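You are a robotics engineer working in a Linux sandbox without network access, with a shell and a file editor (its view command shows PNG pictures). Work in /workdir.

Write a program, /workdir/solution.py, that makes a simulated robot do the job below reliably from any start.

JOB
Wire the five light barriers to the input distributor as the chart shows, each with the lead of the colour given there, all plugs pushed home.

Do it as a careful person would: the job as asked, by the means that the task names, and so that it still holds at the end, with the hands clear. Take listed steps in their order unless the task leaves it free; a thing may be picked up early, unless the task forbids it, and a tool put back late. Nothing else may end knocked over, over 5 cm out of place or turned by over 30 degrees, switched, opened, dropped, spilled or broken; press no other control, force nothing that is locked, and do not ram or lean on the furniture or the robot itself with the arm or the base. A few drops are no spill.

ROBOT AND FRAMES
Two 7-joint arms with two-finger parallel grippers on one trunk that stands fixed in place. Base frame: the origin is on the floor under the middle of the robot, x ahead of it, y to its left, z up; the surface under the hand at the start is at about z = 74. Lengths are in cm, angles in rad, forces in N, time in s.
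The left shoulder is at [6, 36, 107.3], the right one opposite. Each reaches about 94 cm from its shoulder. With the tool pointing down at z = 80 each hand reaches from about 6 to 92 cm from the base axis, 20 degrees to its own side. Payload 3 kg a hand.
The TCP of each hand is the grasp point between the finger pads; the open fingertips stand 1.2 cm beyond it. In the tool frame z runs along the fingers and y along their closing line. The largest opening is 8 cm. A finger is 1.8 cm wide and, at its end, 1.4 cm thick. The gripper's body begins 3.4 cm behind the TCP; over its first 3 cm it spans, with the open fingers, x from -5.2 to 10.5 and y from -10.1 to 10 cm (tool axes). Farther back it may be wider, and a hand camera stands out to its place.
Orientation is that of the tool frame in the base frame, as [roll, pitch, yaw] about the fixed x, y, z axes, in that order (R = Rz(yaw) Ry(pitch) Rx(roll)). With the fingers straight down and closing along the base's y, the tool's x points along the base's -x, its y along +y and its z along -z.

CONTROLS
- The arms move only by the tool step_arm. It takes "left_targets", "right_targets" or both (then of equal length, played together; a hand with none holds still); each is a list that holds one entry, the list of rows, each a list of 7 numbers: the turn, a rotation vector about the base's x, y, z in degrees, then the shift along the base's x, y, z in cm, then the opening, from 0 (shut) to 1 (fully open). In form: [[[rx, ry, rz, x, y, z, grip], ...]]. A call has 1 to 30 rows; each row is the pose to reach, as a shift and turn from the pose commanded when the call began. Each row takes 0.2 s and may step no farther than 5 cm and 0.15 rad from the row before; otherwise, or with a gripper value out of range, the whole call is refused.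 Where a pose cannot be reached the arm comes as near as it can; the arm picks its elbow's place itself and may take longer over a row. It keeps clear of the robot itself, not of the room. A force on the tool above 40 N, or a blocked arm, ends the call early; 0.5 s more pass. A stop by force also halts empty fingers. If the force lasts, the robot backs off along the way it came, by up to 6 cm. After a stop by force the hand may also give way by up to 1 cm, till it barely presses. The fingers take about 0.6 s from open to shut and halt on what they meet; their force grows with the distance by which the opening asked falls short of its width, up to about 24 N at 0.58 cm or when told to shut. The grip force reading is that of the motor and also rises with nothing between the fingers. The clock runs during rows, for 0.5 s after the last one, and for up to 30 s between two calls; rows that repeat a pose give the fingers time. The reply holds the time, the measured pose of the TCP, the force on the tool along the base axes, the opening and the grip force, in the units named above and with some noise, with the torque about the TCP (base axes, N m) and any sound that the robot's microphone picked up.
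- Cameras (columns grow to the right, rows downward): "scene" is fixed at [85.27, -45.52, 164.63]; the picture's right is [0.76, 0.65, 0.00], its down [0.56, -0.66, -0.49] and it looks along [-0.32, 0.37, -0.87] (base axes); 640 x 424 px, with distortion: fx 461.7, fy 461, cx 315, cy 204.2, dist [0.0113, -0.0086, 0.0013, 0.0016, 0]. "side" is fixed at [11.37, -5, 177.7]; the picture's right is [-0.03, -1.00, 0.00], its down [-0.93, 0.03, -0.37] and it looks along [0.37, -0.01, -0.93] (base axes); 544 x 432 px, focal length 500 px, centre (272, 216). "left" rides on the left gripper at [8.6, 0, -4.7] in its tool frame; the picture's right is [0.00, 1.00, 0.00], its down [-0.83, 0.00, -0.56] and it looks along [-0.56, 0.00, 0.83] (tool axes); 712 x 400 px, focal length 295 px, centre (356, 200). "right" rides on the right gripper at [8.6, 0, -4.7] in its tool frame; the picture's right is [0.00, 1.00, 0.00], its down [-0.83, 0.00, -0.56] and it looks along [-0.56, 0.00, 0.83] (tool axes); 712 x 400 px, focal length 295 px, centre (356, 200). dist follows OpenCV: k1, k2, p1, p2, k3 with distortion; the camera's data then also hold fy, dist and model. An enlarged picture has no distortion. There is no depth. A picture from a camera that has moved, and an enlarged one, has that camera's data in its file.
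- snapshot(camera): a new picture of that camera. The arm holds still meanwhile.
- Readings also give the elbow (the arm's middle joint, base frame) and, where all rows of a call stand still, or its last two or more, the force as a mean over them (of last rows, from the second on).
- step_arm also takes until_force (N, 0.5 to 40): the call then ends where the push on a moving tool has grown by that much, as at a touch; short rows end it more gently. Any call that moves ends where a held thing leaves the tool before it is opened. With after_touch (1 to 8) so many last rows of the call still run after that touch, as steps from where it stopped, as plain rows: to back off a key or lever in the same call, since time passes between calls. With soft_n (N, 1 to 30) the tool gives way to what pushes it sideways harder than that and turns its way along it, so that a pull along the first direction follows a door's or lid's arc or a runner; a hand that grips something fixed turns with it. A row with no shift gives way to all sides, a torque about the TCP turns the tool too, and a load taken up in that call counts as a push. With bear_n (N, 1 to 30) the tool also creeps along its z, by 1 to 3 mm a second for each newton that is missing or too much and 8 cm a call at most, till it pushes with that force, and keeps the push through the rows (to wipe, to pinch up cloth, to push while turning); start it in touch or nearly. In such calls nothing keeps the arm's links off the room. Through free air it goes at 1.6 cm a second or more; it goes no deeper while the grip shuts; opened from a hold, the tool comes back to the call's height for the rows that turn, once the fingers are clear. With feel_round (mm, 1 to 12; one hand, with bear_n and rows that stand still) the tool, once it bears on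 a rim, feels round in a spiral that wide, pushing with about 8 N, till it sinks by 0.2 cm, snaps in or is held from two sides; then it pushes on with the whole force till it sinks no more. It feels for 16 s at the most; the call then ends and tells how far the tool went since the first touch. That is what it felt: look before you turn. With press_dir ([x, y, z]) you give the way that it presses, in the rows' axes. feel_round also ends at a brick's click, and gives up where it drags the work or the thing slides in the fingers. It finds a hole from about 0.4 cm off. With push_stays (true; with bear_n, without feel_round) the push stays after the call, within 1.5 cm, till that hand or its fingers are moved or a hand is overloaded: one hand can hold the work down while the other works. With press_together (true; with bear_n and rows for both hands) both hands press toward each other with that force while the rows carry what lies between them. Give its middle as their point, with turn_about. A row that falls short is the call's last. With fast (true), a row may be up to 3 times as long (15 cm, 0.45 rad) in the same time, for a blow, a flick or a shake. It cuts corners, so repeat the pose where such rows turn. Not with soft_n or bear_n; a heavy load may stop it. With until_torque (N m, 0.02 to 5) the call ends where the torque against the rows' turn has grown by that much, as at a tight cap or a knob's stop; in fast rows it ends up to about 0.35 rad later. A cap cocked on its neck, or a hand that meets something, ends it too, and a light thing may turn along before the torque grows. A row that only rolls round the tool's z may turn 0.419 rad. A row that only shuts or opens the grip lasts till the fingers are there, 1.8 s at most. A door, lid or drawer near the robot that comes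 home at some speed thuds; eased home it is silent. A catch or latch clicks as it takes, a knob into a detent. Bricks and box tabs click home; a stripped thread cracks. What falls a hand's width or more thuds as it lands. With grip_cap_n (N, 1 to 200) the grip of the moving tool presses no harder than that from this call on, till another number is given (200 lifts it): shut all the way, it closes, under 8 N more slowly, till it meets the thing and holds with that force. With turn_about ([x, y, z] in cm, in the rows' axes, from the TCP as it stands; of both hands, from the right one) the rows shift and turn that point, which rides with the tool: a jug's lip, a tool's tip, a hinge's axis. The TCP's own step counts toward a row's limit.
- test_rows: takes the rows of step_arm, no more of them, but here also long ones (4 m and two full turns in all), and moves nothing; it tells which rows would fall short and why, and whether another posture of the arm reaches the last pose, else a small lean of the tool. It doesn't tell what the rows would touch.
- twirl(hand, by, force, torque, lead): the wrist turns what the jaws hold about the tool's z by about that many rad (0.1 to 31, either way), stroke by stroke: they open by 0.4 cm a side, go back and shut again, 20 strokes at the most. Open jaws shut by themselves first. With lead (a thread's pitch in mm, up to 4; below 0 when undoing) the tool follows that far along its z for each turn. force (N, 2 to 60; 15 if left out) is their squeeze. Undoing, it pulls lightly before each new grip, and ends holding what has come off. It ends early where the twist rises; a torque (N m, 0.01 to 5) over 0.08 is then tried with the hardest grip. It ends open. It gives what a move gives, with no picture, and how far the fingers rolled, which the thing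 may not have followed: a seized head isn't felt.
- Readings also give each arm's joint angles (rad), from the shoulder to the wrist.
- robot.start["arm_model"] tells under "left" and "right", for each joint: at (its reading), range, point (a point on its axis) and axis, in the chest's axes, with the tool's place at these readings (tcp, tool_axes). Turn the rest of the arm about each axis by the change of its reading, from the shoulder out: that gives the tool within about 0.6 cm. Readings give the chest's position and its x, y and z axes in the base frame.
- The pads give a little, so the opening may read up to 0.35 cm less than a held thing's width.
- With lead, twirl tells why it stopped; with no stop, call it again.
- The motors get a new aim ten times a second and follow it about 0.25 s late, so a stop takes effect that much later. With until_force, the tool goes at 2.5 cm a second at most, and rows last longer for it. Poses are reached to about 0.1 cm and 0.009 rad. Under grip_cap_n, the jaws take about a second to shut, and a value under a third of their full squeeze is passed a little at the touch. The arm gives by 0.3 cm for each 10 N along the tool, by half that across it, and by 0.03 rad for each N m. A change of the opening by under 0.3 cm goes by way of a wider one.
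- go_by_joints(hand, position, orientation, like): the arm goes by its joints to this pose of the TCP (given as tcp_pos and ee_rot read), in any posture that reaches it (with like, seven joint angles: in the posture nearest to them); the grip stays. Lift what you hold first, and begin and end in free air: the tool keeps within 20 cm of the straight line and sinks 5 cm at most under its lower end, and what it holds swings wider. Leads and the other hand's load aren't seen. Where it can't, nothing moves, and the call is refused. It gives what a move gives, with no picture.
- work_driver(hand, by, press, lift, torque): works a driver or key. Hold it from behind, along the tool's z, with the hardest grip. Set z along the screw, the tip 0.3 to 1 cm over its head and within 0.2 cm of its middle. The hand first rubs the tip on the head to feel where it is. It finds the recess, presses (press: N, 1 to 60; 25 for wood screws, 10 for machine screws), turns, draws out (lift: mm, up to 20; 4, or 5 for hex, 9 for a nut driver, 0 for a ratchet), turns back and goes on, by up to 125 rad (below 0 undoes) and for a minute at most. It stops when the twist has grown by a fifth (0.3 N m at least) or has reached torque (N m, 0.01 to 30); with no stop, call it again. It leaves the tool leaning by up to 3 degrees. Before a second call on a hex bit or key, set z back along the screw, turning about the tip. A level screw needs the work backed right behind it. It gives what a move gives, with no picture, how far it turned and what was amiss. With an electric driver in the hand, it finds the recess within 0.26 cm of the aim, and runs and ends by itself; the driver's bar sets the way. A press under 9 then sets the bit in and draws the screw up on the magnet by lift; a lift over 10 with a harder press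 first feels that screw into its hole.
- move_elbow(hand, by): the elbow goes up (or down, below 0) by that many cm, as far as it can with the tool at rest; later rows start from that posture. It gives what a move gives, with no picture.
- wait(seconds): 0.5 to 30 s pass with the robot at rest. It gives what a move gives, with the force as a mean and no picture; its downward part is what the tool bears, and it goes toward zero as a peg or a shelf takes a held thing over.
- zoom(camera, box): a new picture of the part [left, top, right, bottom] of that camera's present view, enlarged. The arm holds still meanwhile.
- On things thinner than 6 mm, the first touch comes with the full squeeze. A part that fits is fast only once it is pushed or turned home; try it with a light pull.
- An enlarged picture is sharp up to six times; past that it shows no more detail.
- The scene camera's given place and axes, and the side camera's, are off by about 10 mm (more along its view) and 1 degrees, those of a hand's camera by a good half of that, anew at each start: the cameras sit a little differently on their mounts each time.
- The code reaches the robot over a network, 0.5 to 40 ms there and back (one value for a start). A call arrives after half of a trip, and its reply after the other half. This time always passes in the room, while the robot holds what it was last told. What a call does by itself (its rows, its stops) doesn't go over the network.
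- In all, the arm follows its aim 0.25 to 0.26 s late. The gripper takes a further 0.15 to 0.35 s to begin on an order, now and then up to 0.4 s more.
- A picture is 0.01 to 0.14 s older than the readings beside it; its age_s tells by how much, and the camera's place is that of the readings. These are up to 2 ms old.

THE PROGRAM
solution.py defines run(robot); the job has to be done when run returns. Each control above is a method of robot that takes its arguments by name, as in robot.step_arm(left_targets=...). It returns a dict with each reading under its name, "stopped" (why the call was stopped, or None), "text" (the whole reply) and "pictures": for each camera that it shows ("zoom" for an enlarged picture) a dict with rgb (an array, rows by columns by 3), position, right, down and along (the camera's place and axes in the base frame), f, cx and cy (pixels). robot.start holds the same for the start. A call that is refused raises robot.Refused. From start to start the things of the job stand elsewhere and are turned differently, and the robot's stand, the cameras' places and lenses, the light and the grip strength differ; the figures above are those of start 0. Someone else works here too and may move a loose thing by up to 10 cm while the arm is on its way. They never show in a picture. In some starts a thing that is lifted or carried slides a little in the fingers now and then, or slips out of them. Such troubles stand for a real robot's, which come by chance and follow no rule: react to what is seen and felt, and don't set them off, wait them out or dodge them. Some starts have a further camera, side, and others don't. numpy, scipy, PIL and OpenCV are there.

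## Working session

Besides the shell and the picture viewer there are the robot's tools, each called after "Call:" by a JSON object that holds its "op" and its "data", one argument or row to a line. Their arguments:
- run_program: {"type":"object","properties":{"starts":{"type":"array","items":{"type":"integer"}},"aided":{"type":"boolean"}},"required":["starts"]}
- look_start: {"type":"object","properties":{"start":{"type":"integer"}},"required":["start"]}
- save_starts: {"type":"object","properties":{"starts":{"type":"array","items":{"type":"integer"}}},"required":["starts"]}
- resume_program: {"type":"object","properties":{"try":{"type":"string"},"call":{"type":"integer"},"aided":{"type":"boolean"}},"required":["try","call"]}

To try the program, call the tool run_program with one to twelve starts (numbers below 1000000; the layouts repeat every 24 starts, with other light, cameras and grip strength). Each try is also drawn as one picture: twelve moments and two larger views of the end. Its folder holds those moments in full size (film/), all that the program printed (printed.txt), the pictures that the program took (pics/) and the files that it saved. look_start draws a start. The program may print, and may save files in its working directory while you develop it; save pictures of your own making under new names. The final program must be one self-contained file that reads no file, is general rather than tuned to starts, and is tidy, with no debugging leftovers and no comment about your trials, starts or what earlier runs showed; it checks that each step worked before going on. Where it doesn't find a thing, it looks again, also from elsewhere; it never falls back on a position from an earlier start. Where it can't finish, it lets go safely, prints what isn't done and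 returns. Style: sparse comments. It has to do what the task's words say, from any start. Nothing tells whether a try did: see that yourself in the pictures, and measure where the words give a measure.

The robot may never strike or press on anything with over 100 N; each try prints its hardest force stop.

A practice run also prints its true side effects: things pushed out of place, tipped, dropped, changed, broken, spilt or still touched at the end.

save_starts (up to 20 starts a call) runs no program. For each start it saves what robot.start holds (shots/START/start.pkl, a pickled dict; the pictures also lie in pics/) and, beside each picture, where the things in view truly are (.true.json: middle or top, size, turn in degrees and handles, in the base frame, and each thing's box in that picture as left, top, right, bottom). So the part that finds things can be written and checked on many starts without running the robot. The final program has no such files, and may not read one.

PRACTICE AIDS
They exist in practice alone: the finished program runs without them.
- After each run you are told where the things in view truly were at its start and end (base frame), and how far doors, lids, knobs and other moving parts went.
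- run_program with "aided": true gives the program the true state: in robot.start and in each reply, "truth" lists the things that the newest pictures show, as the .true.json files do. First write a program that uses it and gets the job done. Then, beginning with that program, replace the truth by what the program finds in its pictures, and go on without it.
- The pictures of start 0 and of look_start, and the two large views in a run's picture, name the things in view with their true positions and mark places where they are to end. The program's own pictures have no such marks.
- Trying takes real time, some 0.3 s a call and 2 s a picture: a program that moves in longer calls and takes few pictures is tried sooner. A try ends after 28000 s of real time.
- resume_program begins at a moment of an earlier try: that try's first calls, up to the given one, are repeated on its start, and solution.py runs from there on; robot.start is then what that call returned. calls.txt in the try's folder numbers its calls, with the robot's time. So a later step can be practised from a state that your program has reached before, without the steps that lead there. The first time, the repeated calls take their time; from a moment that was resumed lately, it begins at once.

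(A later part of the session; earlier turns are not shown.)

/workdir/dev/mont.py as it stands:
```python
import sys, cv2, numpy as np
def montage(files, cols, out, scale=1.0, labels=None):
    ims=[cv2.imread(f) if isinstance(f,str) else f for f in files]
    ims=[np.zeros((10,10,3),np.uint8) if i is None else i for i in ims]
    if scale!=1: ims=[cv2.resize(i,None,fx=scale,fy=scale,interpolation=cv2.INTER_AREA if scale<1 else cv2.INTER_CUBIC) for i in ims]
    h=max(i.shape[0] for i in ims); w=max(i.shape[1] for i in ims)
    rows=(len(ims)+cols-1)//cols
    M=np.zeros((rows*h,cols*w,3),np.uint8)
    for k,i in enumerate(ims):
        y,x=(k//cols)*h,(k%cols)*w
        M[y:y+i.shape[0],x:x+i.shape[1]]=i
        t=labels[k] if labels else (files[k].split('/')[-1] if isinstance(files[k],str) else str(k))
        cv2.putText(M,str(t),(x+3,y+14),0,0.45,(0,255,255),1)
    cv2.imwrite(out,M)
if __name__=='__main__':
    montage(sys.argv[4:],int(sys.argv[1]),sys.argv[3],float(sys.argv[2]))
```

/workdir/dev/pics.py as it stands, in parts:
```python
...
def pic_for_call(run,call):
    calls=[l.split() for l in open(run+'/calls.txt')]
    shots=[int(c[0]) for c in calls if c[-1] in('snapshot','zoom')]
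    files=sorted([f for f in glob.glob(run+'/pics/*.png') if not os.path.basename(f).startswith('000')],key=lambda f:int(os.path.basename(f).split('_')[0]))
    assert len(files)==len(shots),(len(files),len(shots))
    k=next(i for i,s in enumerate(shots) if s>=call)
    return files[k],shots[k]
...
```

```bash
cd /workdir && cat src/d_bench.py src/e_plugs.py src/m_robot.py
```

```text
# ---------------------------------------------------------------- bench

CELL = 0.2
BENCH_DEPTH, BENCH_LEFT, BENCH_RIGHT = 29.6, 49.0, -53.0
HOUSING_HEIGHT = 8.0


class Bench:
    """The frame at the foot of the devices' faces (inward, leftward, up) and maps laid out in it."""

    corner = np.array([-42.0, -60.0])
    shape = (300, 600)

    def __init__(self, rows):
        self.rows = rows
        self.yaw = float(np.mean([row.yaw for row in rows.values()]))
        self.axes = turn('z', self.yaw)
        self.origin = np.array([*np.mean([row.centre[:2] for row in rows.values()], axis=0), TABLE])
        self.solids = []
        for row in rows.values():
            foot, axes, half = np.array([*row.centre[:2], TABLE]), turn('z', row.yaw), 2 * row.pitch
            self.solids.append(box_corners(foot, axes, (0, 7), (-half - 2.4, half + 2.4), (0, HOUSING_HEIGHT)))
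            self.solids.append(box_corners(foot, axes, (-0.6, 7), (-half - 4.5, half + 4.5), (0, 1.2)))
        self.cells = self.world(np.dstack([*self.corner[:, None, None] + CELL * np.indices(self.shape),
                                           np.zeros(self.shape)]))
        inward, leftward, _ = np.moveaxis(self.local(self.cells), -1, 0)
        self.heights = np.where((leftward > BENCH_LEFT) | (leftward < BENCH_RIGHT), 60.0,
                                np.clip(10 * (inward - 11.5), 0, 30)).astype(np.float32)
        for solid in self.solids[::-1]:
            self.draw(self.heights, solid, float(solid[:, 2].max() - TABLE))

    def world(self, places):
        return self.origin + np.asarray(places, float) @ self.axes.T

    def local(self, points):
        return (np.asarray(points, float) - self.origin) @ self.axes

    def index(self, points):
        cells = np.rint((self.local(points)[..., :2] - self.corner) / CELL).astype(int)
        return np.clip(cells[..., 0], 0, self.shape[0] - 1), np.clip(cells[..., 1], 0, self.shape[1] - 1)

    def draw(self, image, points, value):
        fill_hull(image, ((self.local(points)[:, :2] - self.corner) / CELL)[:, ::-1], value)

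    def carries(self, points):
        inward, leftward, _ = np.moveaxis(self.local(points), -1, 0)
        return (inward > -BENCH_DEPTH) & (inward < 7) & (leftward < BENCH_LEFT) & (leftward > BENCH_RIGHT)


# ---------------------------------------------------------------- plugs

PLUG_RADIUS, PLUG_LENGTH, NOSE_LENGTH, COLLAR_END = 0.75, 6.1, 1.25, 2.45
CABLE_RADIUS, CABLE_LENGTH = 0.22, 49.0
NOSE, COLLAR, BODY, HALO = 1, 2, 3, 4
# Convex parts of a plug, each with (distance from the tip, radius) of its rings.
PLUG_PARTS = ((NOSE, ((0, 0.38), (0.15, 0.5), (1.25, 0.5))), (COLLAR, ((1.25, 0.75), (2.45, 0.75))),
              (BODY, ((2.45, 0.75), (4.9, 0.75), (5.3, 0.45))), (BODY, ((5.3, 0.45), (6.1, 0.32))))
CIRCLE = np.array([[math.cos(a), math.sin(a)] for a in np.linspace(0, 2 * math.pi, 20, endpoint=False)])


class Plug:
    def __init__(self, colour, tip, direction):
        self.colour, self.tip, self.direction = colour, np.asarray(tip, float), direction
        self.yaw = math.degrees(math.atan2(direction[1], direction[0]))
        self.side = np.array([-direction[1], direction[0], 0]) / math.hypot(direction[0], direction[1])
        self.middle = self.at(3.5)
        self.quality = 0.0

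    def at(self, distance):
        return self.tip - distance * self.direction

    def moved(self, along=0.0, aside=0.0, swing=0.0):
        """Shifted, with the tip then swung by so many cm about the middle."""
        direction = unit(3.5 * self.direction + swing * self.side)
        middle = self.middle + along * self.direction + aside * self.side
        return Plug(self.colour, middle + 3.5 * direction, direction)

    def parts(self, margin=0.0):
        (a, b, c), (x, y, _) = self.direction, self.side
        circle = CIRCLE @ np.array([self.side, [-c * y, c * x, a * y - b * x]])
        return [(kind, np.concatenate([self.at(s) + (radius + margin) * circle for s, radius in rings]))
                for kind, rings in PLUG_PARTS]

    def outline(self, margin=0.0, kinds=(NOSE, COLLAR, BODY)):
        return np.concatenate([points for kind, points in self.parts(margin) if kind in kinds])


class Socket(Plug):
    """A socket, as the plug that belongs in it lies when it is home."""

    def __init__(self, name, hand, colour, mouth, inward):
        super().__init__(colour, mouth + NOSE_LENGTH * inward, inward)
        self.name, self.hand = name, hand


class Evidence:
    """What a view shows of the leads: the colour shares of those pixels that have the table behind them."""

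    def __init__(self, view, bench, hidden=()):
        self.view = view
        height, width = view.rgb.shape[:2]
        pixels = np.dstack(np.meshgrid(np.arange(width), np.arange(height)))
        self.valid = (~view.covered_by([*hidden, *view.pads, *bench.solids])
                      & bench.carries(view.on_plane(pixels, bench.origin + 0.5 * UP, UP)))
        rgb = cv2.GaussianBlur(view.rgb.astype(np.float32), (0, 0), 0.6)
        ratio = rgb / (np.median(rgb[self.valid | (self.valid.sum() < 5000)][::7], axis=0) + 1)
        grey = cv2.resize(np.where(self.valid, ratio.mean(axis=2), 1), None, fx=0.25, fy=0.25,
                          interpolation=cv2.INTER_AREA)
        size = 1 + 2 * int(0.45 * view.f / max(view.place[2] - TABLE, 8))
        level = cv2.blur(cv2.morphologyEx(grey, cv2.MORPH_CLOSE, np.ones((size, size))), (size, size))
        ratio /= np.clip(cv2.resize(level, (width, height)), 0.6, 1.5)[..., None]
        self.shares = {colour: share * self.valid for colour, share in colour_shares(ratio).items()}
        # Unlike a thin cable, a black plug is darker than the shadows around it.
        self.bodies = {**self.shares, 'black': self.shares['black'] * np.clip((0.82 - ratio.max(axis=2)) / 0.27, 0, 1)}


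class Matcher:
    """Compares poses near that of a plug with the evidence."""

    def __init__(self, evidence, plug, reach=5.0):
        self.view = view = evidence.view
        pixels = view.project(box_corners(plug.middle, np.eye(3), (-reach, reach), (-reach, reach), (-1, 1)))
        low = np.maximum(pixels.min(axis=0), -30)
        high = np.maximum(np.minimum(pixels.max(axis=0), np.add(view.rgb.shape[1::-1], 30)), low + 10)
        self.scale = max(1.0, 16 * ((plug.middle - view.place) @ view.axes[:, 2]) / view.f)
        self.low, size = low, tuple(np.minimum((high - low) * self.scale, 700).astype(int))
        warp = np.column_stack([self.scale * np.eye(2), -self.scale * low])
        covered = np.max([evidence.shares[colour] for colour in TINTS if colour != plug.colour], axis=0)
        self.own, self.dark, self.valid = (
            cv2.warpAffine(image.astype(np.float32), warp, size)
            for image in (evidence.bodies[plug.colour], evidence.bodies['black'], evidence.valid - 0.6 * covered))
        self.gains = {NOSE: self.dark - 0.5 * self.valid, BODY: self.own - 0.5 * self.valid,
                      COLLAR: -np.maximum(self.own, 0.4 * self.dark)}
        self.area = np.count_nonzero(self.draw(plug)) + 1

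    def draw(self, plug, halo=False):
        labels = np.zeros(self.own.shape, np.uint8)
        parts = sorted(plug.parts(), key=lambda part: -np.linalg.norm(part[1][0] + part[1][-10] - 2 * self.view.place))
        if halo:
            parts = [(HALO, points) for _, points in plug.parts(0.7)] + parts
        for kind, points in parts:
            fill_hull(labels, (self.view.project(points) - self.low) * self.scale, kind)
        return labels

    def score(self, plug):
        labels = self.draw(plug)
        return sum(float(gain[labels == kind].sum()) for kind, gain in self.gains.items()) / self.area

    def fit(self, plug, step=0.4):
        values = np.zeros(3)
        for size in (step, -step / 2):
            simplex = values + size * np.vstack([np.zeros(3), np.eye(3)])
            values = minimize(lambda v: -self.score(plug.moved(*v)), values, method='Nelder-Mead',
                              options=dict(initial_simplex=simplex, xatol=0.02, fatol=0.002, maxfev=120)).x
        return self.judge(plug.moved(*values))

    def judge(self, plug):
        """Gives the plug its quality, which is near 1 where the picture shows all its parts."""
        labels = self.draw(plug, halo=True)

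        def mean(image, kind, unseen):
            part = labels == kind
            return float((image[part].sum() + 3 * unseen) / (self.valid[part].sum() + 3))

        seen = self.valid[labels == BODY].sum() / (np.count_nonzero(labels == BODY) + 1)
        plug.quality = min(1.0, 2 * seen) * (
            mean(self.own, BODY, 0) - 0.6 * mean(self.own, HALO, 0) - 0.5 * mean(self.own, COLLAR, 0)
            - 0.4 * (1 - mean(self.dark, NOSE, 0.5)))
        return plug


def gap_at(evidence, socket):
    """How far the plug in the socket stands out from home, by its collar's rear edge; None if it isn't seen there."""
    toward = unit((evidence.view.place - socket.middle) * np.abs(socket.side + UP))
    distances = np.arange(1.6, 4.9, 0.02)
    ridge = grid(socket.tip + 0.68 * toward, -socket.direction, distances, socket.side, np.linspace(-0.35, 0.35, 9))
    profile = evidence.view.sample(ridge).mean(axis=1)
    unlike_body = np.linalg.norm(profile - np.median(profile[distances > 4.1], axis=0), axis=1)
    edge = ndimage.gaussian_filter1d(unlike_body, 4, order=1)[distances < 4.0].argmin()
    gap = distances[edge] - COLLAR_END
    plug = socket.moved(-gap)
    return gap if Matcher(evidence, plug).judge(plug).quality > 0.25 else None


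def plug_patterns(yaw, reach=18):
    """What a plug at that yaw looks like from above, in the map of its own colour and in that of black."""
    ahead, left = CELL * np.mgrid[-reach:reach + 1, -reach:reach + 1]
    cos, sin, _ = heading(yaw)
    distance, aside = 3.5 - cos * ahead - sin * left, np.abs(cos * left - sin * ahead)
    outside = aside - np.interp(distance, *np.concatenate([rings for _, rings in PLUG_PARTS]).T)
    nose, collar, body, halo = (part / part.sum() for part in (
        (outside < 0) & (distance > 0) & (distance < NOSE_LENGTH),
        (outside < 0) & (distance > NOSE_LENGTH) & (distance < COLLAR_END),
        (outside < 0) & (distance > COLLAR_END) & (distance < PLUG_LENGTH),
        (outside > 0.15) & (outside < 0.75) & (distance > 0) & (distance < PLUG_LENGTH)))
    return body - 0.6 * halo - 0.5 * collar, 0.4 * nose - 0.2 * collar


PATTERN_YAWS = np.arange(0, 360, 15)
PATTERNS = np.array([plug_patterns(yaw) for yaw in PATTERN_YAWS], np.float32)


def find_plugs(evidence, bench, colour, region):
    """Plugs of that colour that lie on the bench, in the region of its map."""
    level, size = bench.cells + PLUG_RADIUS * UP, PATTERNS.shape[-1]
    maps = np.array([evidence.view.sample(level, evidence.bodies[name]) for name in (colour, 'black')])
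    maps *= evidence.view.shows(level)
    cells = np.nonzero(region & (cv2.blur(maps[0], (7, 7)) > 0.25))
    windows = sliding_window_view(np.pad(maps, [(0,), (size // 2,), (size // 2,)]), PATTERNS.shape[1:])[0]
    matches = np.zeros((*bench.shape, len(PATTERNS)), np.float32)
    matches[cells] = np.tensordot(windows[cells], PATTERNS, [(1, 2, 3)] * 2)
    match, found = matches.max(axis=2), []
    peaks = np.argwhere((match > 0.62) & (match == ndimage.maximum_filter(match, 9)))
    for peak in sorted(map(tuple, peaks), key=lambda cell: -match[cell])[:3]:
        direction = heading(bench.yaw + PATTERN_YAWS[matches[peak].argmax()])
        guess = Plug(colour, level[peak] + 3.5 * direction, direction)
        found.append(Matcher(evidence, guess).fit(guess))
    return found


# ---------------------------------------------------------------- arms

class Mishap(Exception):
    """A step didn't work."""


class ArmModel:
    """Foretells the postures of an arm, which follows its tool with the least motion of its joints."""

    def __init__(self, hand, start):
        self.side, self.chest = SIDE[hand], np.array(start['chest position'])
        self.at, self.limits, self.points, self.axes, self.tcp = (
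            np.array(start['arm_model'][hand][name]) for name in ('at', 'range', 'point', 'axis', 'tcp'))

    def elbow_and_jacobian(self, joints):
        turned, shift, lines = np.eye(3), self.chest, []
        turns = Rotation.from_rotvec(self.axes * (joints - self.at)[:, None]).as_matrix()
        for point, axis, rotation in zip(self.points, self.axes, turns):
            lines.append((turned @ point + shift, turned @ axis))
            turned, shift = turned @ rotation, shift + turned @ (point - rotation @ point)
        points, axes = np.swapaxes(lines, 0, 1)
        return points[3], np.vstack([np.cross(axes, turned @ self.tcp + shift - points).T, axes.T])

    def excess(self, joints, poses, bench):
        """By how many cm at most the elbow leaves the room between trunk and walls; a joint past its range counts too."""
        worst = -np.inf
        for here, there in zip(poses, poses[1:] + poses[-1:]):
            elbow, jacobian = self.elbow_and_jacobian(joints)
            inward, leftward, _ = bench.local(elbow)
            outward = min(self.side * leftward - 38.5, max(self.side * elbow[1] - 39, inward + 52))
            overturn = np.max([self.limits[:, 0] - joints, joints - self.limits[:, 1]])
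            worst = max(worst, outward, 12 - self.side * elbow[1], 30 * overturn, 8 * (abs(joints[2]) - 0.8))
            turning = Rotation.from_matrix(there.axes @ here.axes.T).as_rotvec()
            joints = joints + np.linalg.pinv(jacobian) @ [*(there.place - here.place), *turning]
        return worst

    def better_posture(self, joints, poses, bench):
        """The posture from which to set out along the poses; None if the present one will do."""
        if self.excess(joints, poses, bench) < 0:
            return None
        choices = [(max(self.excess(joints, poses, bench), 0) - 0.5, None)]
        for sign in (-1, 1):
            posture = joints
            for count in range(1, 19):
                swivel = np.linalg.svd(self.elbow_and_jacobian(posture)[1])[2][-1]
                posture = posture + 0.08 * sign * np.sign(swivel[2] - swivel[0]) * swivel
                if count % 3 == 0:
                    choices.append((max(self.excess(posture, poses, bench), -2.5) + 0.05 * count, posture))
        return min(choices, key=lambda choice: choice[0])[1]


class Arms:
    """Moves the hands to poses in the base frame and takes calibrated pictures."""

    def __init__(self, robot):
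        self.robot = robot
        self.reply = robot.start
        self.grip = {hand: min(1.0, robot.start[hand + '_grip_width'] / MAX_OPENING) for hand in HANDS}
        self.yaws = dict.fromkeys(HANDS, 0.0)
        self.mounts = {hand: np.zeros(6) for hand in HANDS}
        self.models = {hand: ArmModel(hand, robot.start) for hand in HANDS}
        self.sounds = set()
        self.bench = None

    def pose(self, hand):
        axes = Rotation.from_euler('xyz', self.reply[hand + '_ee_rot']).as_matrix()
        yaw, pitch, roll = Rotation.from_matrix(axes @ FINGERS_DOWN).as_euler('ZYX', degrees=True)
        return Pose(self.reply[hand + '_tcp_pos'], self.yaws[hand] + wrap(yaw - self.yaws[hand]), pitch, roll)

    def force(self, hand):
        return np.array(self.reply[hand + '_ft_force'], float)

    def opening(self, hand):
        return self.reply[hand + '_grip_width']

    def listen(self, reply):
        for line in reply['text'].splitlines():
            if line.startswith('heard'):
                self.sounds.update(re.findall('[a-z]+', line))
        return reply

    def send(self, rows, **options):
        self.reply = self.listen(self.robot.step_arm(**{hand + '_targets': [rows[hand]] for hand in rows}, **options))
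        self.yaws = {hand: self.pose(hand).angles[0] for hand in HANDS}
        return self.reply['stopped']

    def tuck_in(self, hand, poses):
        """Swivels the elbow beforehand if it would swing out toward the walls along these poses."""
        if self.bench is None or poses[0].place[2] < TABLE + 9:
            return
        posture = self.models[hand].better_posture(np.array(self.reply[hand + '_joint angles']), poses, self.bench)
        if posture is not None:
            with contextlib.suppress(self.robot.Refused):
                self.reply = self.listen(self.robot.go_by_joints(
                    hand=hand, position=self.reply[hand + '_tcp_pos'], orientation=self.reply[hand + '_ee_rot'],
                    like=posture.tolist()))

    def waypoints(self, hand, goals, step):
        poses = [self.pose(hand)]
        for goal in goals:
            last = poses[-1]
            count = math.ceil(max(1, math.dist(goal.place, last.place) / step,
                                  np.linalg.norm(goal.angles - last.angles) / 7.2))
            poses += [last.toward(goal, part) for part in np.arange(1, count + 1) / count]
        return poses

    def move_both(self, paths, step=4.0, rest=0, **options):
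        """Takes each hand through its list of poses, both in the same time; returns why they stopped, if they did."""
        for hand, goals in paths.items():
            self.tuck_in(hand, self.waypoints(hand, goals, 5.0))
        plans = {hand: self.waypoints(hand, goals, step) for hand, goals in paths.items()}
        count = max(map(len, plans.values()))
        plans = {hand: [poses[int(at)].toward(poses[math.ceil(at)], at % 1) for at in np.linspace(0, len(poses) - 1, count)]
                 + poses[-1:] * rest for hand, poses in plans.items()}
        for first in range(0, count + rest - 1, 22):
            rows = {hand: [[*Rotation.from_matrix(pose.axes @ poses[first].axes.T).as_rotvec(degrees=True).tolist(),
                            *(pose.place - poses[first].place).tolist(), self.grip[hand]]
                           for pose in poses[first + 1:first + 23]] for hand, poses in plans.items()}
            if self.send(rows, **options):
                break
        return self.reply['stopped']

    def move(self, hand, *goals, **options):
        return self.move_both({hand: goals}, **options)

    def miss(self, hand, goal):
        """How far the hand is from a pose, a degree counting as 0.1 cm."""
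        pose = self.pose(hand)
        return max(math.dist(pose.place, goal.place), 0.1 * np.abs(pose.angles - goal.angles).max())

    def reach(self, hand, *goals, within=1.0, **options):
        """Moves, and corrects what is left of the way; raises Mishap if the hand doesn't get there."""
        stopped = self.move(hand, *goals, **options)
        for _ in range(3):
            if stopped or self.miss(hand, goals[-1]) < within:
                break
            stopped = self.move(hand, goals[-1])
        if stopped or self.miss(hand, goals[-1]) > within + 0.3:
            raise Mishap(stopped or f'the {hand} hand fell short')

    def set_opening(self, hand, opening):
        self.grip[hand] = opening / MAX_OPENING
        self.stay(hand, 1)

    def stay(self, hand, rows, **options):
        return self.send({hand: [[0, 0, 0, 0, 0, 0, self.grip[hand]]] * rows}, **options)

    def look(self, hand):
        pose, inner = self.pose(hand), self.opening(hand) / 2 - 0.15
        pads = [box_corners(pose.place, pose.axes, (-1.2, 1.2), (side * inner, side * (inner + 2)), (-2, 1.45))
                for side in (-1, 1)]
        return View(self.listen(self.robot.snapshot(camera=hand))['pictures'][hand], self.mounts[hand], pads)

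    def look_closely(self, hand, view, points):
        """An enlarged picture of the part of `view` that holds the points."""
        height, width = view.rgb.shape[:2]
        uv = view.project(np.reshape(points, (-1, 3)))
        size = np.array([width, height]) * np.clip((np.ptp(uv, axis=0) / [width, height]).max(), 1 / 6, 1)
        corner = np.clip((uv.min(0) + uv.max(0) - size) / 2, 0, [width, height] - size)
        box = [int(v) for v in (*corner, *(corner + size))]
        return View(self.robot.zoom(camera=hand, box=box)['pictures']['zoom'], self.mounts[hand])


def viewing_pose(point, distance, *angles):
    """The hand's pose, at these angles, from which its camera sees the point at that distance."""
    gaze = np.array([-math.sin(math.radians(CAMERA_TILT + 4)), 0, math.cos(math.radians(CAMERA_TILT + 4))])
    return Pose(point - tool_axes(angles) @ (CAMERA_PLACE + distance * gaze), *angles)
```

```bash
cd /workdir && cat dev/dbg.py dev/bury.py dev/t12.py dev/pics.py dev/t21.py dev/ed.py; ls runs | tail -20
```

```text
import pickle, time, traceback, os
LIMIT = 30
RESUME = None
AIDED = False
TRACK = []
import builtins
LOG = []
def print(*a):
    LOG.append(' '.join(map(str, a)))
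    with open('log.txt', 'a') as f: f.write(LOG[-1] + '\n')
def _f(job, p): return '(%.1f %.1f %.1f)' % tuple(job.bench.local(p))
class Stop(Exception): pass
class Dbg(Job):
    n = 0
    def __init__(self, robot):
        super().__init__(robot)
        self.calls = 0
        job = self
        class R:
            start = robot.start; Refused = robot.Refused
            def __getattr__(s, name):
                def call(**kw):
                    r = getattr(robot, name)(**kw); job.calls += 1
                    extra = [l for l in r['text'].split('\n') if l.startswith(('heard', 'the left', 'the right')) or 'short' in l]
                    if name == 'step_arm' and (r['stopped'] or extra) and 'heard: snap' not in extra and not (kw.get('until_force') == 2 and 'as much' in (r['stopped'] or '') and len(extra) == 0):
                        h = 'left' if 'left_targets' in kw else 'right'
                        print('   #%d' % job.calls, h[0], [k for k in kw if 'targets' not in k], r[h + '_tcp_pos'], r[h + '_ft_force'], r[h + '_grip_width'], (r['stopped'] or '')[8:75], [e.replace('tool went since the first touch','')[:110] for e in extra if not e.startswith('stopped')])
                    job.last = r
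                    if 'left_elbow' in r: TRACK.append((job.calls, name, r['clock'], {h: (r[h + '_joint angles'], r[h + '_elbow'], r[h + '_tcp_pos'], r[h + '_ee_rot']) for h in HANDS}))
                    return r
                return call
        self.arms.robot = R()
    def state(self):
        pickle.dump(dict(rows={h: (r.centre, r.yaw, r.pitch) for h, r in self.bench.rows.items()}, mounts=self.arms.mounts,
                         seated=[s.name for s in self.seated], calls=self.calls), open('state%03d.pkl' % self.calls, 'wb'))
    def show(self, tag):
        L = self.layout
        print(tag, '#%d t=%.0f' % (self.calls, self.arms.reply['clock']), ' '.join('%s(%.0f,%.0f,%.0f|%.2f)' % (p.colour[:3], *self.bench.local(p.middle)[:2], p.yaw, p.quality) for p in sorted(L.loose, key=lambda p: p.colour)), 'MISSING %s' % L.missing() if L.missing() else '')
    def survey(self):
        self.state()
        v = super().survey(); self.show('SURVEY')
        return v
    def look_down_on(self, hand, point):
        v = super().look_down_on(hand, point); print('   close #%d' % self.calls, _f(self, point), 'from', _f(self, v.place))
        return v
    def choose_step(self):
        st = super().choose_step()
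        if not st: self.show('NO STEP')
        self.n += 1
        if LIMIT and self.n > LIMIT: raise Stop()
        return st
    def perform(self, st):
        g = st.grasp
        print('STEP %.1f %s %s %s s%.1f k%.0f p%.0f r%.0f d%.2f c%.1f' % (st.cost, '/'.join(st.key), st.socket.name if st.socket else '', _f(self, g.plug.middle), g.along, g.skew, g.pitch, g.roll, g.depth, g.cost)
              + (' tow %s>%s rest %s' % (_f(self, st.tow[0]), _f(self, st.tow[1]), _f(self, st.tow[2].middle)) if st.tow else '') + (' to %s %.0f' % (_f(self, st.pose.place), st.pose.angles[0]) if st.pose else ''))
        return super().perform(st)
    def lower(self, hand, pose):
        r = super().lower(hand, pose)
        if abs(r) > 0.12: print('   lower #%d left %.2f' % (self.calls, r))
        return r
    def truth_held(self, grasp, tag):
        if not AIDED or grasp.on_cable: return
        r = self.arms.robot.snapshot(camera=grasp.hand); pose = self.arms.pose(grasp.hand)
        ts = [t for t in (r.get('truth') or []) if t['name'] == grasp.plug.colour + ' plug']
        if not ts: print('   truth', tag, 'none'); return
        t = min(ts, key=lambda t: math.dist(t['centre'], pose.place))
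        sign = 1 if abs(grasp.skew) < 90 else -1
        want = pose.place + grasp.depth * pose.axes[:, 2] + sign * (grasp.along - 2.65) * heading(pose.angles[0])
        e = (np.array(t['centre']) - want) @ turn('z', pose.angles[0])
        print('   truth %s err %.2f %.2f %.2f tilt %s span %s w %.2f' % (tag, *e, t['tilt'], t['foot_top_z'], self.arms.opening(grasp.hand)))
    def pick(self, g):
        if self.held: print('   second', _f(self, g.plug.middle), 'yaw %.0f s%.1f k%.0f p%.0f r%.0f d%.2f c%.1f' % (g.plug.yaw, g.along, g.skew, g.pitch, g.roll, g.depth, g.cost))
        super().pick(g)
        if not g.on_cable and not 1.28 < self.arms.opening(g.hand) < 1.43: print('   picked w', self.arms.opening(g.hand))
    def push_home(self, grasp, socket, force):
        self.truth_held(grasp, 'before')
        t = self.arms.reply['clock']
        r = super().push_home(grasp, socket, force)
        print('   push #%d' % self.calls, 'snap' in self.arms.sounds, 'sank %.2f' % r, 'off', np.round(self.arms.pose(grasp.hand).place - grasp.seating_pose(socket).place, 2), 'w', self.arms.opening(grasp.hand), 'pitch %.1f' % grasp.pitch)
        return r
    def gaps(self):
        self.state()
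        judge = Matcher.judge; out = []
        def spy(m, plug):
            s = judge(m, plug); out.append('%.2f' % s.quality); return s
        Matcher.judge = spy
        g = super().gaps(); Matcher.judge = judge
        print('GAPS #%d' % self.calls, ' '.join('%s %.2f' % (s.name, v) for (h, s), v in g.items()), '| least q', min([o for o in out if float(o) > 0.1] or ['-']))
        return g
    def press_in(self, hand, socket, gap):
        print('PRESS_IN', socket.name, gap); super().press_in(hand, socket, gap)
def run(robot):
    global AIDED; AIDED = 'truth' in robot.start
    np.set_printoptions(precision=2, suppress=True, linewidth=200)
    job = Dbg(robot)
    try:
        if RESUME:
            job.calls = RESUME['calls']; job.arms.mounts = {h: np.array(m) for h, m in RESUME['mounts'].items()}
            job.bench = job.arms.bench = Bench({h: Row(*v) for h, v in RESUME['rows'].items()})
            for colour, ks in {'yellow': (0, 1), 'green': (1, 3), 'blue': (2, 0), 'red': (3, 4), 'black': (4, 2)}.items():
                job.sockets[colour] = {}
                for h, k, l in zip(HANDS, ks, 'BX'):
                    row = job.bench.rows[h]; s = Socket(l + str(k + 1), h, colour, row.sockets[k], row.inward)
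                    job.sockets[colour][h] = s
                    if s.name in RESUME['seated']: job.seated.append(s)
        else:
            job.prepare()
        job.wire()
    except (Mishap, Stop, robot.Refused) as reason:
        print(f'Stopped: {reason}.')
    except Exception:
        traceback.print_exc(); print(traceback.format_exc())
    job.finish()
    pickle.dump(TRACK, open('track.pkl', 'wb'))
    builtins.print(' '.join(l.split()[2].replace('/left/', '<').replace('/right/', '>') for l in LOG if l.startswith('STEP') and '/seat' not in l), '| seats', sum(l.startswith('STEP') and '/seat' in l for l in LOG), 'pushes', sum(l.startswith('   push') for l in LOG), 'leant', sum('leant' in l for l in LOG))
    for l in LOG:
        if l.startswith(('Trying', 'Stopped', 'Not done', 'All ten', 'PRESS', 'Traceback', 'NO STEP')): builtins.print(l[:400])


_Dbg = Dbg
_steps = possible_steps
SCENES = [('left', -10, 7, 150), ('left', -8, 13, 80), ('right', -9, -9, -70), ('left', -14, 11, 100), ('right', -12, -16, -130)]
class Dbg(_Dbg):
    buried = False
    def choose_step(self):
        global possible_steps
        k = {(15, 0): 0, (15, -1): 1, (16, -2): 2, (16, -1): 3, (14, 0): 4}[tuple(int(round(v / 5)) for v in self.bench.origin[:2])]
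        hand, a, b, yaw = SCENES[k]
        job = self
        def steps(layout, sockets, handled):
            S = list(_steps(layout, sockets, handled))
            if len(job.seated) >= 9: job.free = True
            if getattr(job, 'free', False): return S
            if job.buried: return [s for s in S if s.grasp.plug.colour != 'green' and s.grasp.plug not in layout.seated]
            if sockets['green'][other_hand(hand)] in job.seated:
                plug = layout.other_end(sockets['green'][other_hand(hand)]); g = plug_grasp(layout, hand, plug)
                pl, yw, _ = laying_poses(layout, g, job.bench.world([[a, b, 0.75]]), np.array([yaw], float))
                g.pitch = g.pitch; job.burying = True
                return [Step(0, g, pose=Pose(pl[0], yw[0], g.pitch, g.roll))]
            keep = [s for s in S if not s.socket or s.socket is sockets['green'][other_hand(hand)]]
            return keep or S
        possible_steps = steps
        st = super().choose_step()
        if getattr(self, 'burying', False) and not self.buried: self.buried = True; print('BURY', SCENES[k])
        return st
import sys; sys.path.insert(0,'/workdir/dev')
from u import *
from core import *
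from pics import pic_for_call
def replay(run,calls,state=None):
    sts=sorted(glob.glob(f'/workdir/runs/{run}/state*.pkl'),key=lambda f:int(f.split('state')[-1][:-4]))
    st=pickle.load(open([f for f in sts if int(f.split('state')[-1][:-4])<=calls[0]][-1],'rb'))
    b=Bench({h:Row(*v) for h,v in st['rows'].items()})
    socks={c:{h:Socket(l+str(k+1),h,c,b.rows[h].sockets[k],b.rows[h].inward) for h,k,l in zip(HANDS,ks,'BX')} for c,ks in CHART.items()}
    seated=[s for d in socks.values() for s in d.values() if s.name in st['seated']]
    views=[]
    for n in calls:
        f=pic_for_call('/workdir/runs/'+run,n)[0]; p=load(f); h='left' if 'left' in f.split('/')[-1] else 'right'
        place,R=tool_from_pic(p); inner=4-0.15
        pads=[box_corners(place,R,(-1.2,1.2),(s*inner,s*(inner+2)),(-2,1.45)) for s in (-1,1)]
        views.append(View(p,st['mounts'][h],pads))
    return Layout(b,views,seated),socks,views
import sys; sys.path.insert(0,'/workdir/dev')
from u import *
# usage: pics.py run cols scale n1 n2 ...   (n = picture index among the calls.txt snapshots with call number >= n)
def pic_for_call(run,call):
    calls=[l.split() for l in open(run+'/calls.txt')]
    shots=[int(c[0]) for c in calls if c[-1] in('snapshot','zoom')]
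    files=sorted([f for f in glob.glob(run+'/pics/*.png') if not os.path.basename(f).startswith('000')],key=lambda f:int(os.path.basename(f).split('_')[0]))
    assert len(files)==len(shots),(len(files),len(shots))
    k=next(i for i,s in enumerate(shots) if s>=call)
    return files[k],shots[k]
if __name__=='__main__':
    run='/workdir/runs/'+sys.argv[1]; cols=int(sys.argv[2]); sc=float(sys.argv[3]); ims=[]
    for n in sys.argv[4:]:
        f,c=pic_for_call(run,int(n)); im=cv2.resize(cv2.imread(f)[::-1,::-1],None,fx=sc,fy=sc,interpolation=cv2.INTER_AREA if sc<1 else cv2.INTER_CUBIC)
        cv2.putText(im,'#%d %s'%(c,os.path.basename(f)[:-4].split('_')[1]),(5,22),0,0.7,(255,0,255),2); ims.append(im)
    while len(ims)%cols: ims.append(ims[0]*0)
    cv2.imwrite('/workdir/view/m.png',np.vstack([np.hstack(ims[i:i+cols]) for i in range(0,len(ims),cols)]))
from t12 import *
run=sys.argv[1]; L,socks,V=replay(run,list(map(int,sys.argv[2:]))); L.guess_missing()
for st in sorted(possible_steps(L,socks,set(COLOURS)),key=lambda s:s.cost): print(describe(L,st))
def sub(p,*pairs):
    s=open('/workdir/'+p).read()
    for a,b in pairs:
        assert s.count(a)==1,(p,a,s.count(a))
        s=s.replace(a,b)
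    open('/workdir/'+p,'w').write(s)
018_start36
018_start37
018_start38
018_start39
019_start37
019_start38
019_start40
019_start41
019_start42
019_start43
019_start44
019_start45
019_start46
019_start47
020_start41
021_start35
021_start36
021_start39
021_start45
021_start46
```

```bash
cd /workdir && tail -40 runs/021_start45/log.txt | cut -c1-260; python3 dev/pics.py 021_start45 2 1.0 434 436 438 440 442 444; grep -n snapshot runs/021_start45/calls.txt | tail -40 | awk '{print $1}' | tr '\n' ' '
```

```text
SURVEY #300 t=571 bla(-18,-35,-85|0.76) blu(-24,-25,-85|0.81) gre(-10,-14,141|0.68) yel(-16,-25,-92|0.81) yel(-14,28,86|0.78) 
   close #303 (-24.0 -24.6 0.8) from (-23.9 -24.7 20.6)
STEP 10.5 blue/right/seat X1 (-24.0 -24.7 0.8) s3.4 k0 p0 r0 d0.68 c0.2
   push #315 True sank 1.29 off [-0.1  -0.12  0.08] w 1.35 pitch 0.0
SURVEY #320 t=620 bla(-18,-35,-85|0.77) gre(-10,-14,140|0.67) yel(-16,-25,-92|0.82) yel(-14,28,86|0.77) 
   close #323 (-13.7 28.0 0.8) from (-14.3 28.1 20.4)
STEP 14.4 yellow/left/seat B1 (-13.7 28.1 0.8) s3.7 k0 p0 r0 d0.68 c0.0
   push #335 True sank 1.13 off [-0.04  0.06  0.08] w 1.37 pitch 0.0
SURVEY #340 t=664 bla(-18,-35,-86|0.77) gre(-10,-14,141|0.66) yel(-16,-22,-91|0.83) 
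   close #343 (-16.1 -22.2 0.8) from (-16.1 -22.5 20.6)
STEP 12.5 yellow/right/seat X2 (-16.1 -22.2 0.8) s3.7 k0 p0 r0 d0.68 c0.0
   push #359 True sank 1.32 off [-0.07 -0.13  0.08] w 1.36 pitch 0.0
SURVEY #364 t=713 bla(-19,-35,-83|0.77) gre(-10,-14,140|0.67) 
   close #367 (-18.6 -35.1 0.8) from (-18.4 -35.3 20.6)
STEP 18.1 black/right/seat X3 (-18.5 -35.2 0.8) s3.7 k0 p0 r0 d0.68 c0.0
   push #383 True sank 1.24 off [-0.02 -0.1  -0.  ] w 1.38 pitch 0.0
SURVEY #388 t=765 gre(-10,-14,141|0.68) 
   close #391 (-10.4 -14.1 0.8) from (-10.3 -14.4 20.7)
STEP 8.6 green/right/lay  (-10.3 -14.2 0.8) s1.9 k180 p0 r0 d0.96 c13.2 to (-13.7 -17.0 1.8) -41
   #399 r ['until_force'] [58.65, -12.84, 75.98] [0.5, 0.7, 1.6] 2.41 in row 9 (right hand): the force on the tool changed by as much as  []
   lower #400 left 0.34
Trying again: the fingers landed on something.
GAPS #404 B1 0.07 B2 0.01 B3 0.03 B4 0.03 B5 0.05 X2 0.01 X1 -0.03 X5 -0.01 X3 0.07 | least q 0.57
SURVEY #407 t=793 gre(-10,-14,145|0.58) 
   close #410 (-10.1 -13.7 0.8) from (-10.0 -13.8 20.7)
   close #413 (-13.6 1.7 0.2) from (-14.2 1.8 20.3)
STEP 13.8 green/left/pull  (-12.8 3.9 0.2) s0.0 k0 p0 r0 d1.03 c0.8 tow (-15.7 8.8 8.0)>(-19.5 24.0 8.0) rest (-13.3 -0.5 0.8)
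SURVEY #438 t=853  MISSING ['green']
NO STEP #438 t=853  MISSING ['green']
GAPS #441 B1 0.05 B2 0.09 B3 -0.03 B4 0.13 B5 0.05 X2 -0.01 X1 -0.05 X5 0.05 X3 0.01 | least q 0.50
SURVEY #450 t=869  MISSING ['green']
NO STEP #450 t=869  MISSING ['green']
GAPS #454 B1 0.03 B2 0.09 B3 -0.03 B4 0.13 B5 0.03 X2 -0.01 X1 -0.01 X5 0.03 X3 0.01 | least q 0.51
SURVEY #463 t=888  MISSING ['green']
NO STEP #463 t=888  MISSING ['green']
GAPS #466 B1 0.05 B2 0.11 B3 -0.01 B4 0.13 B5 0.05 X2 0.01 X1 0.01 X5 0.09 X3 0.05 | least q 0.50
SURVEY #475 t=904  MISSING ['green']
NO STEP #475 t=904  MISSING ['green']
GAPS #478 B1 0.05 B2 0.11 B3 -0.03 B4 0.13 B5 0.05 X2 -0.01 X1 -0.05 X5 0.07 X3 0.01 | least q 0.50
Not done: green lead to X4.
388:388 391:391 403:403 404:404 406:406 407:407 410:410 413:413 431:431 432:432 434:434 435:435 437:437 438:438 440:440 441:441 443:443 444:444 446:446 447:447 449:449 450:450 453:453 454:454 456:456 457:457 459:459 460:460 462:462 463:463 465:465 466:466 468:468 469:469 471:471 472:472 474:474 475:475 477:477 478:478 
```

View /workdir/view/m.png

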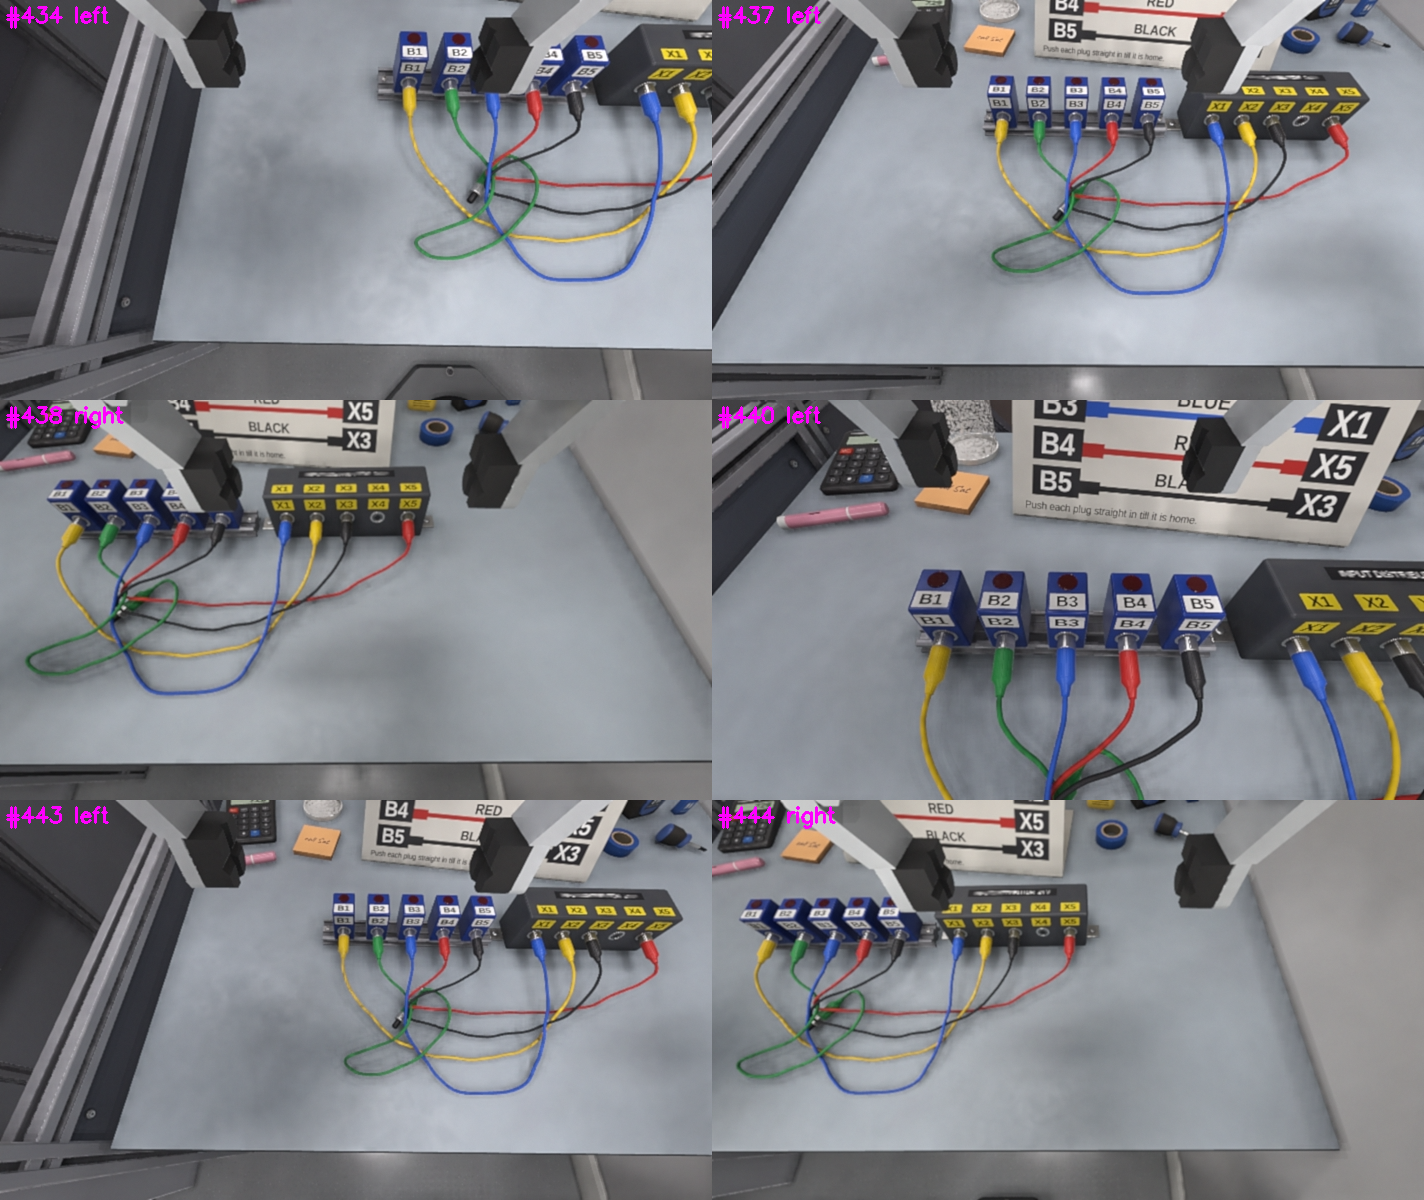

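```bash
cd /workdir && grep -n -B8 -A6 -- "-0.69" runs/021_start39/log.txt | cut -c1-240 | head -40; grep -n -A30 MISSING runs/021_start35/log.txt | cut -c1-200 | head -60
```

```text
59-   close #345 (-15.2 -32.5 0.8) from (-15.4 -32.2 19.8)
60-STEP 13.2 red/right/seat X5 (-15.1 -32.5 0.8) s3.7 k0 p0 r0 d0.68 c0.0
61-   push #359 True sank 1.32 off [0.11 0.01 0.25] w 1.39 pitch 0.0
62-SURVEY #364 t=729 bla(-12,14,146|0.59) gre(-18,-24,-119|0.80) 
63-   close #367 (-11.9 14.2 0.8) from (-14.2 14.5 19.5)
64-STEP 11.6 black/left/lay  (-12.0 14.1 0.8) s2.7 k180 p0 r0 d0.68 c11.2 to (-19.7 17.2 1.5) -35
65-   #380 l ['until_force'] [61.51, 7.04, 76.08] [3.3, 1.1, -0.3] 1.41 in row 9 (left hand): the force on the tool changed by as much as w []
66-Trying again: stopped in row 9 (left hand): the force on the tool changed by as much as was asked; the commanded pose now lies on the row's line, as far along as the tool got.
67:GAPS #385 B1 -0.69 B2 -0.05 B3 0.01 B4 0.03 X2 0.13 X1 -0.05 X5 -0.03 X3 -0.01 | least q 0.55
68-SURVEY #388 t=765 bla(-17,17,144|0.73) gre(-18,-24,-118|0.79) 
69-   close #391 (-17.3 16.6 0.8) from (-16.7 16.8 19.4)
70-STEP 12.1 black/left/lay  (-17.2 16.5 0.8) s4.3 k180 p0 r0 d0.96 c12.1 to (-22.6 16.1 1.8) -35
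71-   #401 l ['until_force'] [60.88, 6.38, 76.36] [2.1, 0.7, -0.2] 1.35 in row 5 (left hand): the force on the tool changed by as much as w []
72-Trying again: stopped in row 5 (left hand): the force on the tool changed by as much as was asked; the commanded pose now lies on the row's line, as far along as the tool got.
73-   #403 l [] [60.8, 6.41, 88.06] [0.0, -0.8, -0.8] 2.56  ['heard: pop']
60:SURVEY #393 t=774 bla(-17,24,90|0.79) MISSING ['green']
61-   close #396 (-17.5 23.7 0.8) from (-17.7 23.8 20.1)
62-STEP 12.9 black/left/seat B5 (-17.5 23.6 0.8) s3.7 k0 p0 r0 d0.68 c0.0
63-   push #409 True sank 1.16 off [-0.1   0.06 -0.01] w 1.37 pitch 0.0
64:SURVEY #420 t=838  MISSING ['green']
65-   close #423 (-24.5 -2.0 0.2) from (-23.8 -1.6 19.6)
66-STEP 19.8 green/right/pull  (-24.4 -2.9 0.2) s0.0 k180 p0 r0 d1.03 c0.5 tow (-34.6 -6.2 8.0)>(-13.5 -20.0 8.0) rest (-30.3 -9.0 0.8)
67-   #431 r ['until_force'] [44.68, -8.42, 84.01] [3.7, -0.9, -0.8] 0.25 in row 2 (right hand): the force on the tool changed by as much as  []
68-Trying again: stopped in row 2 (right hand): the force on the tool changed by as much as was asked; the commanded pose now lies on the row's line, as far along as the tool got.
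69-GAPS #442 B1 0.01 B3 -0.01 B4 -0.01 B5 0.01 X2 -0.01 X4 0.01 X1 -0.03 X5 -0.05 X3 -0.03 | least q 0.55
70:SURVEY #451 t=891  MISSING ['green']
71-   close #454 (-22.1 -3.8 0.2) from (-22.5 -3.7 20.0)
72-STEP 20.8 green/left/pull  (-22.7 -4.6 0.2) s0.0 k180 p0 r0 d1.03 c1.1 tow (-32.2 -0.2 13.0)>(-13.5 -8.0 13.0) rest (-32.5 -0.1 0.8)
73-   #464 l ['until_force'] [48.55, -7.84, 84.33] [3.7, -1.1, -1.9] 0.33 in row 1 (left hand): the force on the tool changed by as much as w []
74-Trying again: stopped in row 1 (left hand): the force on the tool changed by as much as was asked; the commanded pose now lies on the row's line, as far along as the tool got.
75-GAPS #475 B1 0.07 B3 -0.01 B4 0.03 B5 0.03 X2 -0.01 X4 0.09 X1 0.01 X5 -0.01 X3 -0.01 | least q 0.52
76:SURVEY #484 t=945  MISSING ['green']
77-   close #487 (-24.5 -2.9 0.2) from (-23.8 -2.4 19.7)
78-STEP 21.1 green/right/pull  (-22.4 -5.1 0.2) s0.0 k180 p0 r0 d1.03 c2.4 tow (-34.8 -6.1 13.0)>(-13.5 -22.0 13.0) rest (-30.5 -9.3 0.8)
79-Trying again: the fingers did not close on the lead.
80-GAPS #498 B1 -0.03 B3 -0.03 B4 -0.03 B5 -0.05 X2 -0.01 X4 0.07 X1 -0.01 X5 -0.03 X3 -0.01 | least q 0.54
81:SURVEY #507 t=979  MISSING ['green']
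82-   close #510 (-24.5 -2.8 0.2) from (-24.9 -2.7 20.1)
83-STEP 21.8 green/left/pull  (-24.7 -4.2 0.2) s0.0 k180 p0 r0 d1.03 c2.7 tow (-32.2 -1.3 8.0)>(-13.5 -8.0 8.0) rest (-33.4 -0.9 0.8)
84-   #520 l ['until_force'] [46.52, -7.54, 83.98] [3.6, -1.3, -1.4] 0.32 in row 1 (left hand): the force on the tool changed by as much as w []
85-Trying again: stopped in row 1 (left hand): the force on the tool changed by as much as was asked; the commanded pose now lies on the row's line, as far along as the tool got.
86-GAPS #532 B1 -0.01 B3 -0.03 B4 -0.03 B5 -0.01 X2 -0.01 X4 0.13 X1 -0.01 X5 -0.03 X3 -0.01 | least q 0.54
87:SURVEY #541 t=1032  MISSING ['green']
88-   close #544 (-24.5 -3.2 0.2) from (-23.9 -2.6 19.8)
89-STEP 21.5 green/right/pull  (-24.8 -4.4 0.2) s0.0 k-50 p0 r0 d1.03 c3.5 tow (-34.4 -5.6 8.0)>(-13.5 -20.0 8.0) rest (-30.8 -8.1 0.8)
90-   #554 r ['until_force'] [46.11, -8.34, 83.91] [4.9, -2.6, -1.1] 0.27 in row 1 (right hand): the force on the tool changed by as much as  []
91-Trying again: stopped in row 1 (right hand): the force on the tool changed by as much as was asked; the commanded pose now lies on the row's line, as far along as the tool got.
92-GAPS #565 B1 0.01 B3 -0.03 B4 -0.03 B5 -0.01 X2 -0.05 X4 0.15 X1 -0.03 X5 -0.05 X3 -0.03 | least q 0.50
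93:SURVEY #574 t=1089  MISSING ['green']
94-   close #577 (-24.5 -4.3 0.2) from (-24.8 -4.2 20.0)
95-STEP 22.0 green/left/pull  (-22.3 -5.9 0.2) s0.0 k180 p0 r0 d1.03 c3.3 tow (-31.5 -0.7 13.0)>(-13.5 -8.0 13.0) rest (-32.9 -0.1 0.8)
96-   #584 l ['until_force'] [49.15, -8.99, 84.25] [5.2, -3.2, -2.7] 0.32 in row 1 (left hand): the force on the tool changed by as much as w []
97-Trying again: stopped in row 1 (left hand): the force on the tool changed by as much as was asked; the commanded pose now lies on the row's line, as far along as the tool got.
98-GAPS #595 B1 0.01 B3 -0.03 B4 -0.05 B5 -0.01 X2 0.01 X4 0.25 X1 0.01 X5 -0.01 X3 0.03 | least q 0.50
99-PRESS_IN X4 0.2500000000000009
100-GAPS #606 B1 0.01 B3 -0.03 B4 -0.03 B5 -0.01 X2 -0.03 X4 -0.05 X1 -0.05 X5 -0.05 X3 -0.03 | least q 0.59
101:SURVEY #615 t=1157  MISSING ['green']
102-   close #618 (-24.4 -4.7 0.2) from (-23.8 -4.2 19.7)
103-STEP 21.2 green/right/pull  (-24.8 -5.5 0.2) s0.0 k-130 p0 r0 d1.03 c3.4 tow (-36.1 -4.4 13.0)>(-13.5 -20.0 13.0) rest (-29.6 -8.9 0.8)
104-   #624 r ['until_force'] [46.95, -8.89, 75.25] [0.9, 0.4, 0.2] 4.4 in row 3 (right hand): the force on the tool changed by as much as  []
105-   #627 r ['until_force'] [47.09, -8.96, 83.47] [2.4, -1.1, -1.2] 0.26 in row 5 (right hand): the force on the tool changed by as much as  []
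106-Trying again: stopped in row 5 (right hand): the force on the tool changed by as much as was asked; the commanded pose now lies on the row's line, as far along as the tool got.
107-GAPS #638 B1 0.01 B3 -0.01 B4 0.01 B5 0.03 X2 -0.01 X4 -0.01 X1 -0.01 X5 -0.01 X3 -0.03 | least q 0.34
108:SURVEY #647 t=1210  MISSING ['green']
109:NO STEP #647 t=1210  MISSING ['green']
110-GAPS #650 B1 0.01 B3 -0.03 B4 -0.01 B5 0.01 X2 0.11 X4 0.07 X1 -0.01 X5 -0.03 X3 -0.03 | least q 0.54
111-SURVEY #653 t=1219 gre(-14,-16,4|0.63) 
112-   close #656 (-13.5 -16.1 0.8) from (-12.8 -15.6 19.8)
113-STEP 11.8 green/right/lay  (-13.4 -16.1 0.8) s3.5 k0 p0 r0 d0.96 c11.5 to (-12.9 -13.1 1.8) 3
114-SURVEY #672 t=1249 gre(-13,-13,5|0.72) 
115-   close #675 (-13.0 -13.2 0.8) from (-12.3 -12.7 19.7)
116-STEP 9.2 green/right/lay  (-12.9 -13.2 0.8) s4.3 k0 p0 r0 d0.68 c1.1 to (-26.4 -9.0 1.5) 143
117-   #687 r ['until_force'] [48.72, -13.68, 75.48] [1.0, 1.0, 1.9] 1.38 in row 4 (right hand): the force on the tool changed by as much as  []
118-SURVEY #693 t=1290 gre(-27,-8,148|0.73) 
119-   close #696 (-26.6 -8.1 0.8) from (-26.9 -8.1 20.0)
```

```bash
cd /workdir && python3 - <<'E'
import sys; sys.path.insert(0,'dev')
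from u import *
from pics import pic_for_call
ims=[]
for run,n in (('021_start39',384),('021_start39',387),('021_start35',419),('021_start35',423)):
    f,c=pic_for_call('/workdir/runs/'+run,n); im=cv2.imread(f)[::-1,::-1].copy(); cv2.putText(im,'%s #%d'%(run,c),(5,22),0,0.7,(255,0,255),2); ims.append(im)
cv2.imwrite('view/m.png',np.vstack([np.hstack(ims[:2]),np.hstack(ims[2:])]))
E
```

```text
(no output)
```

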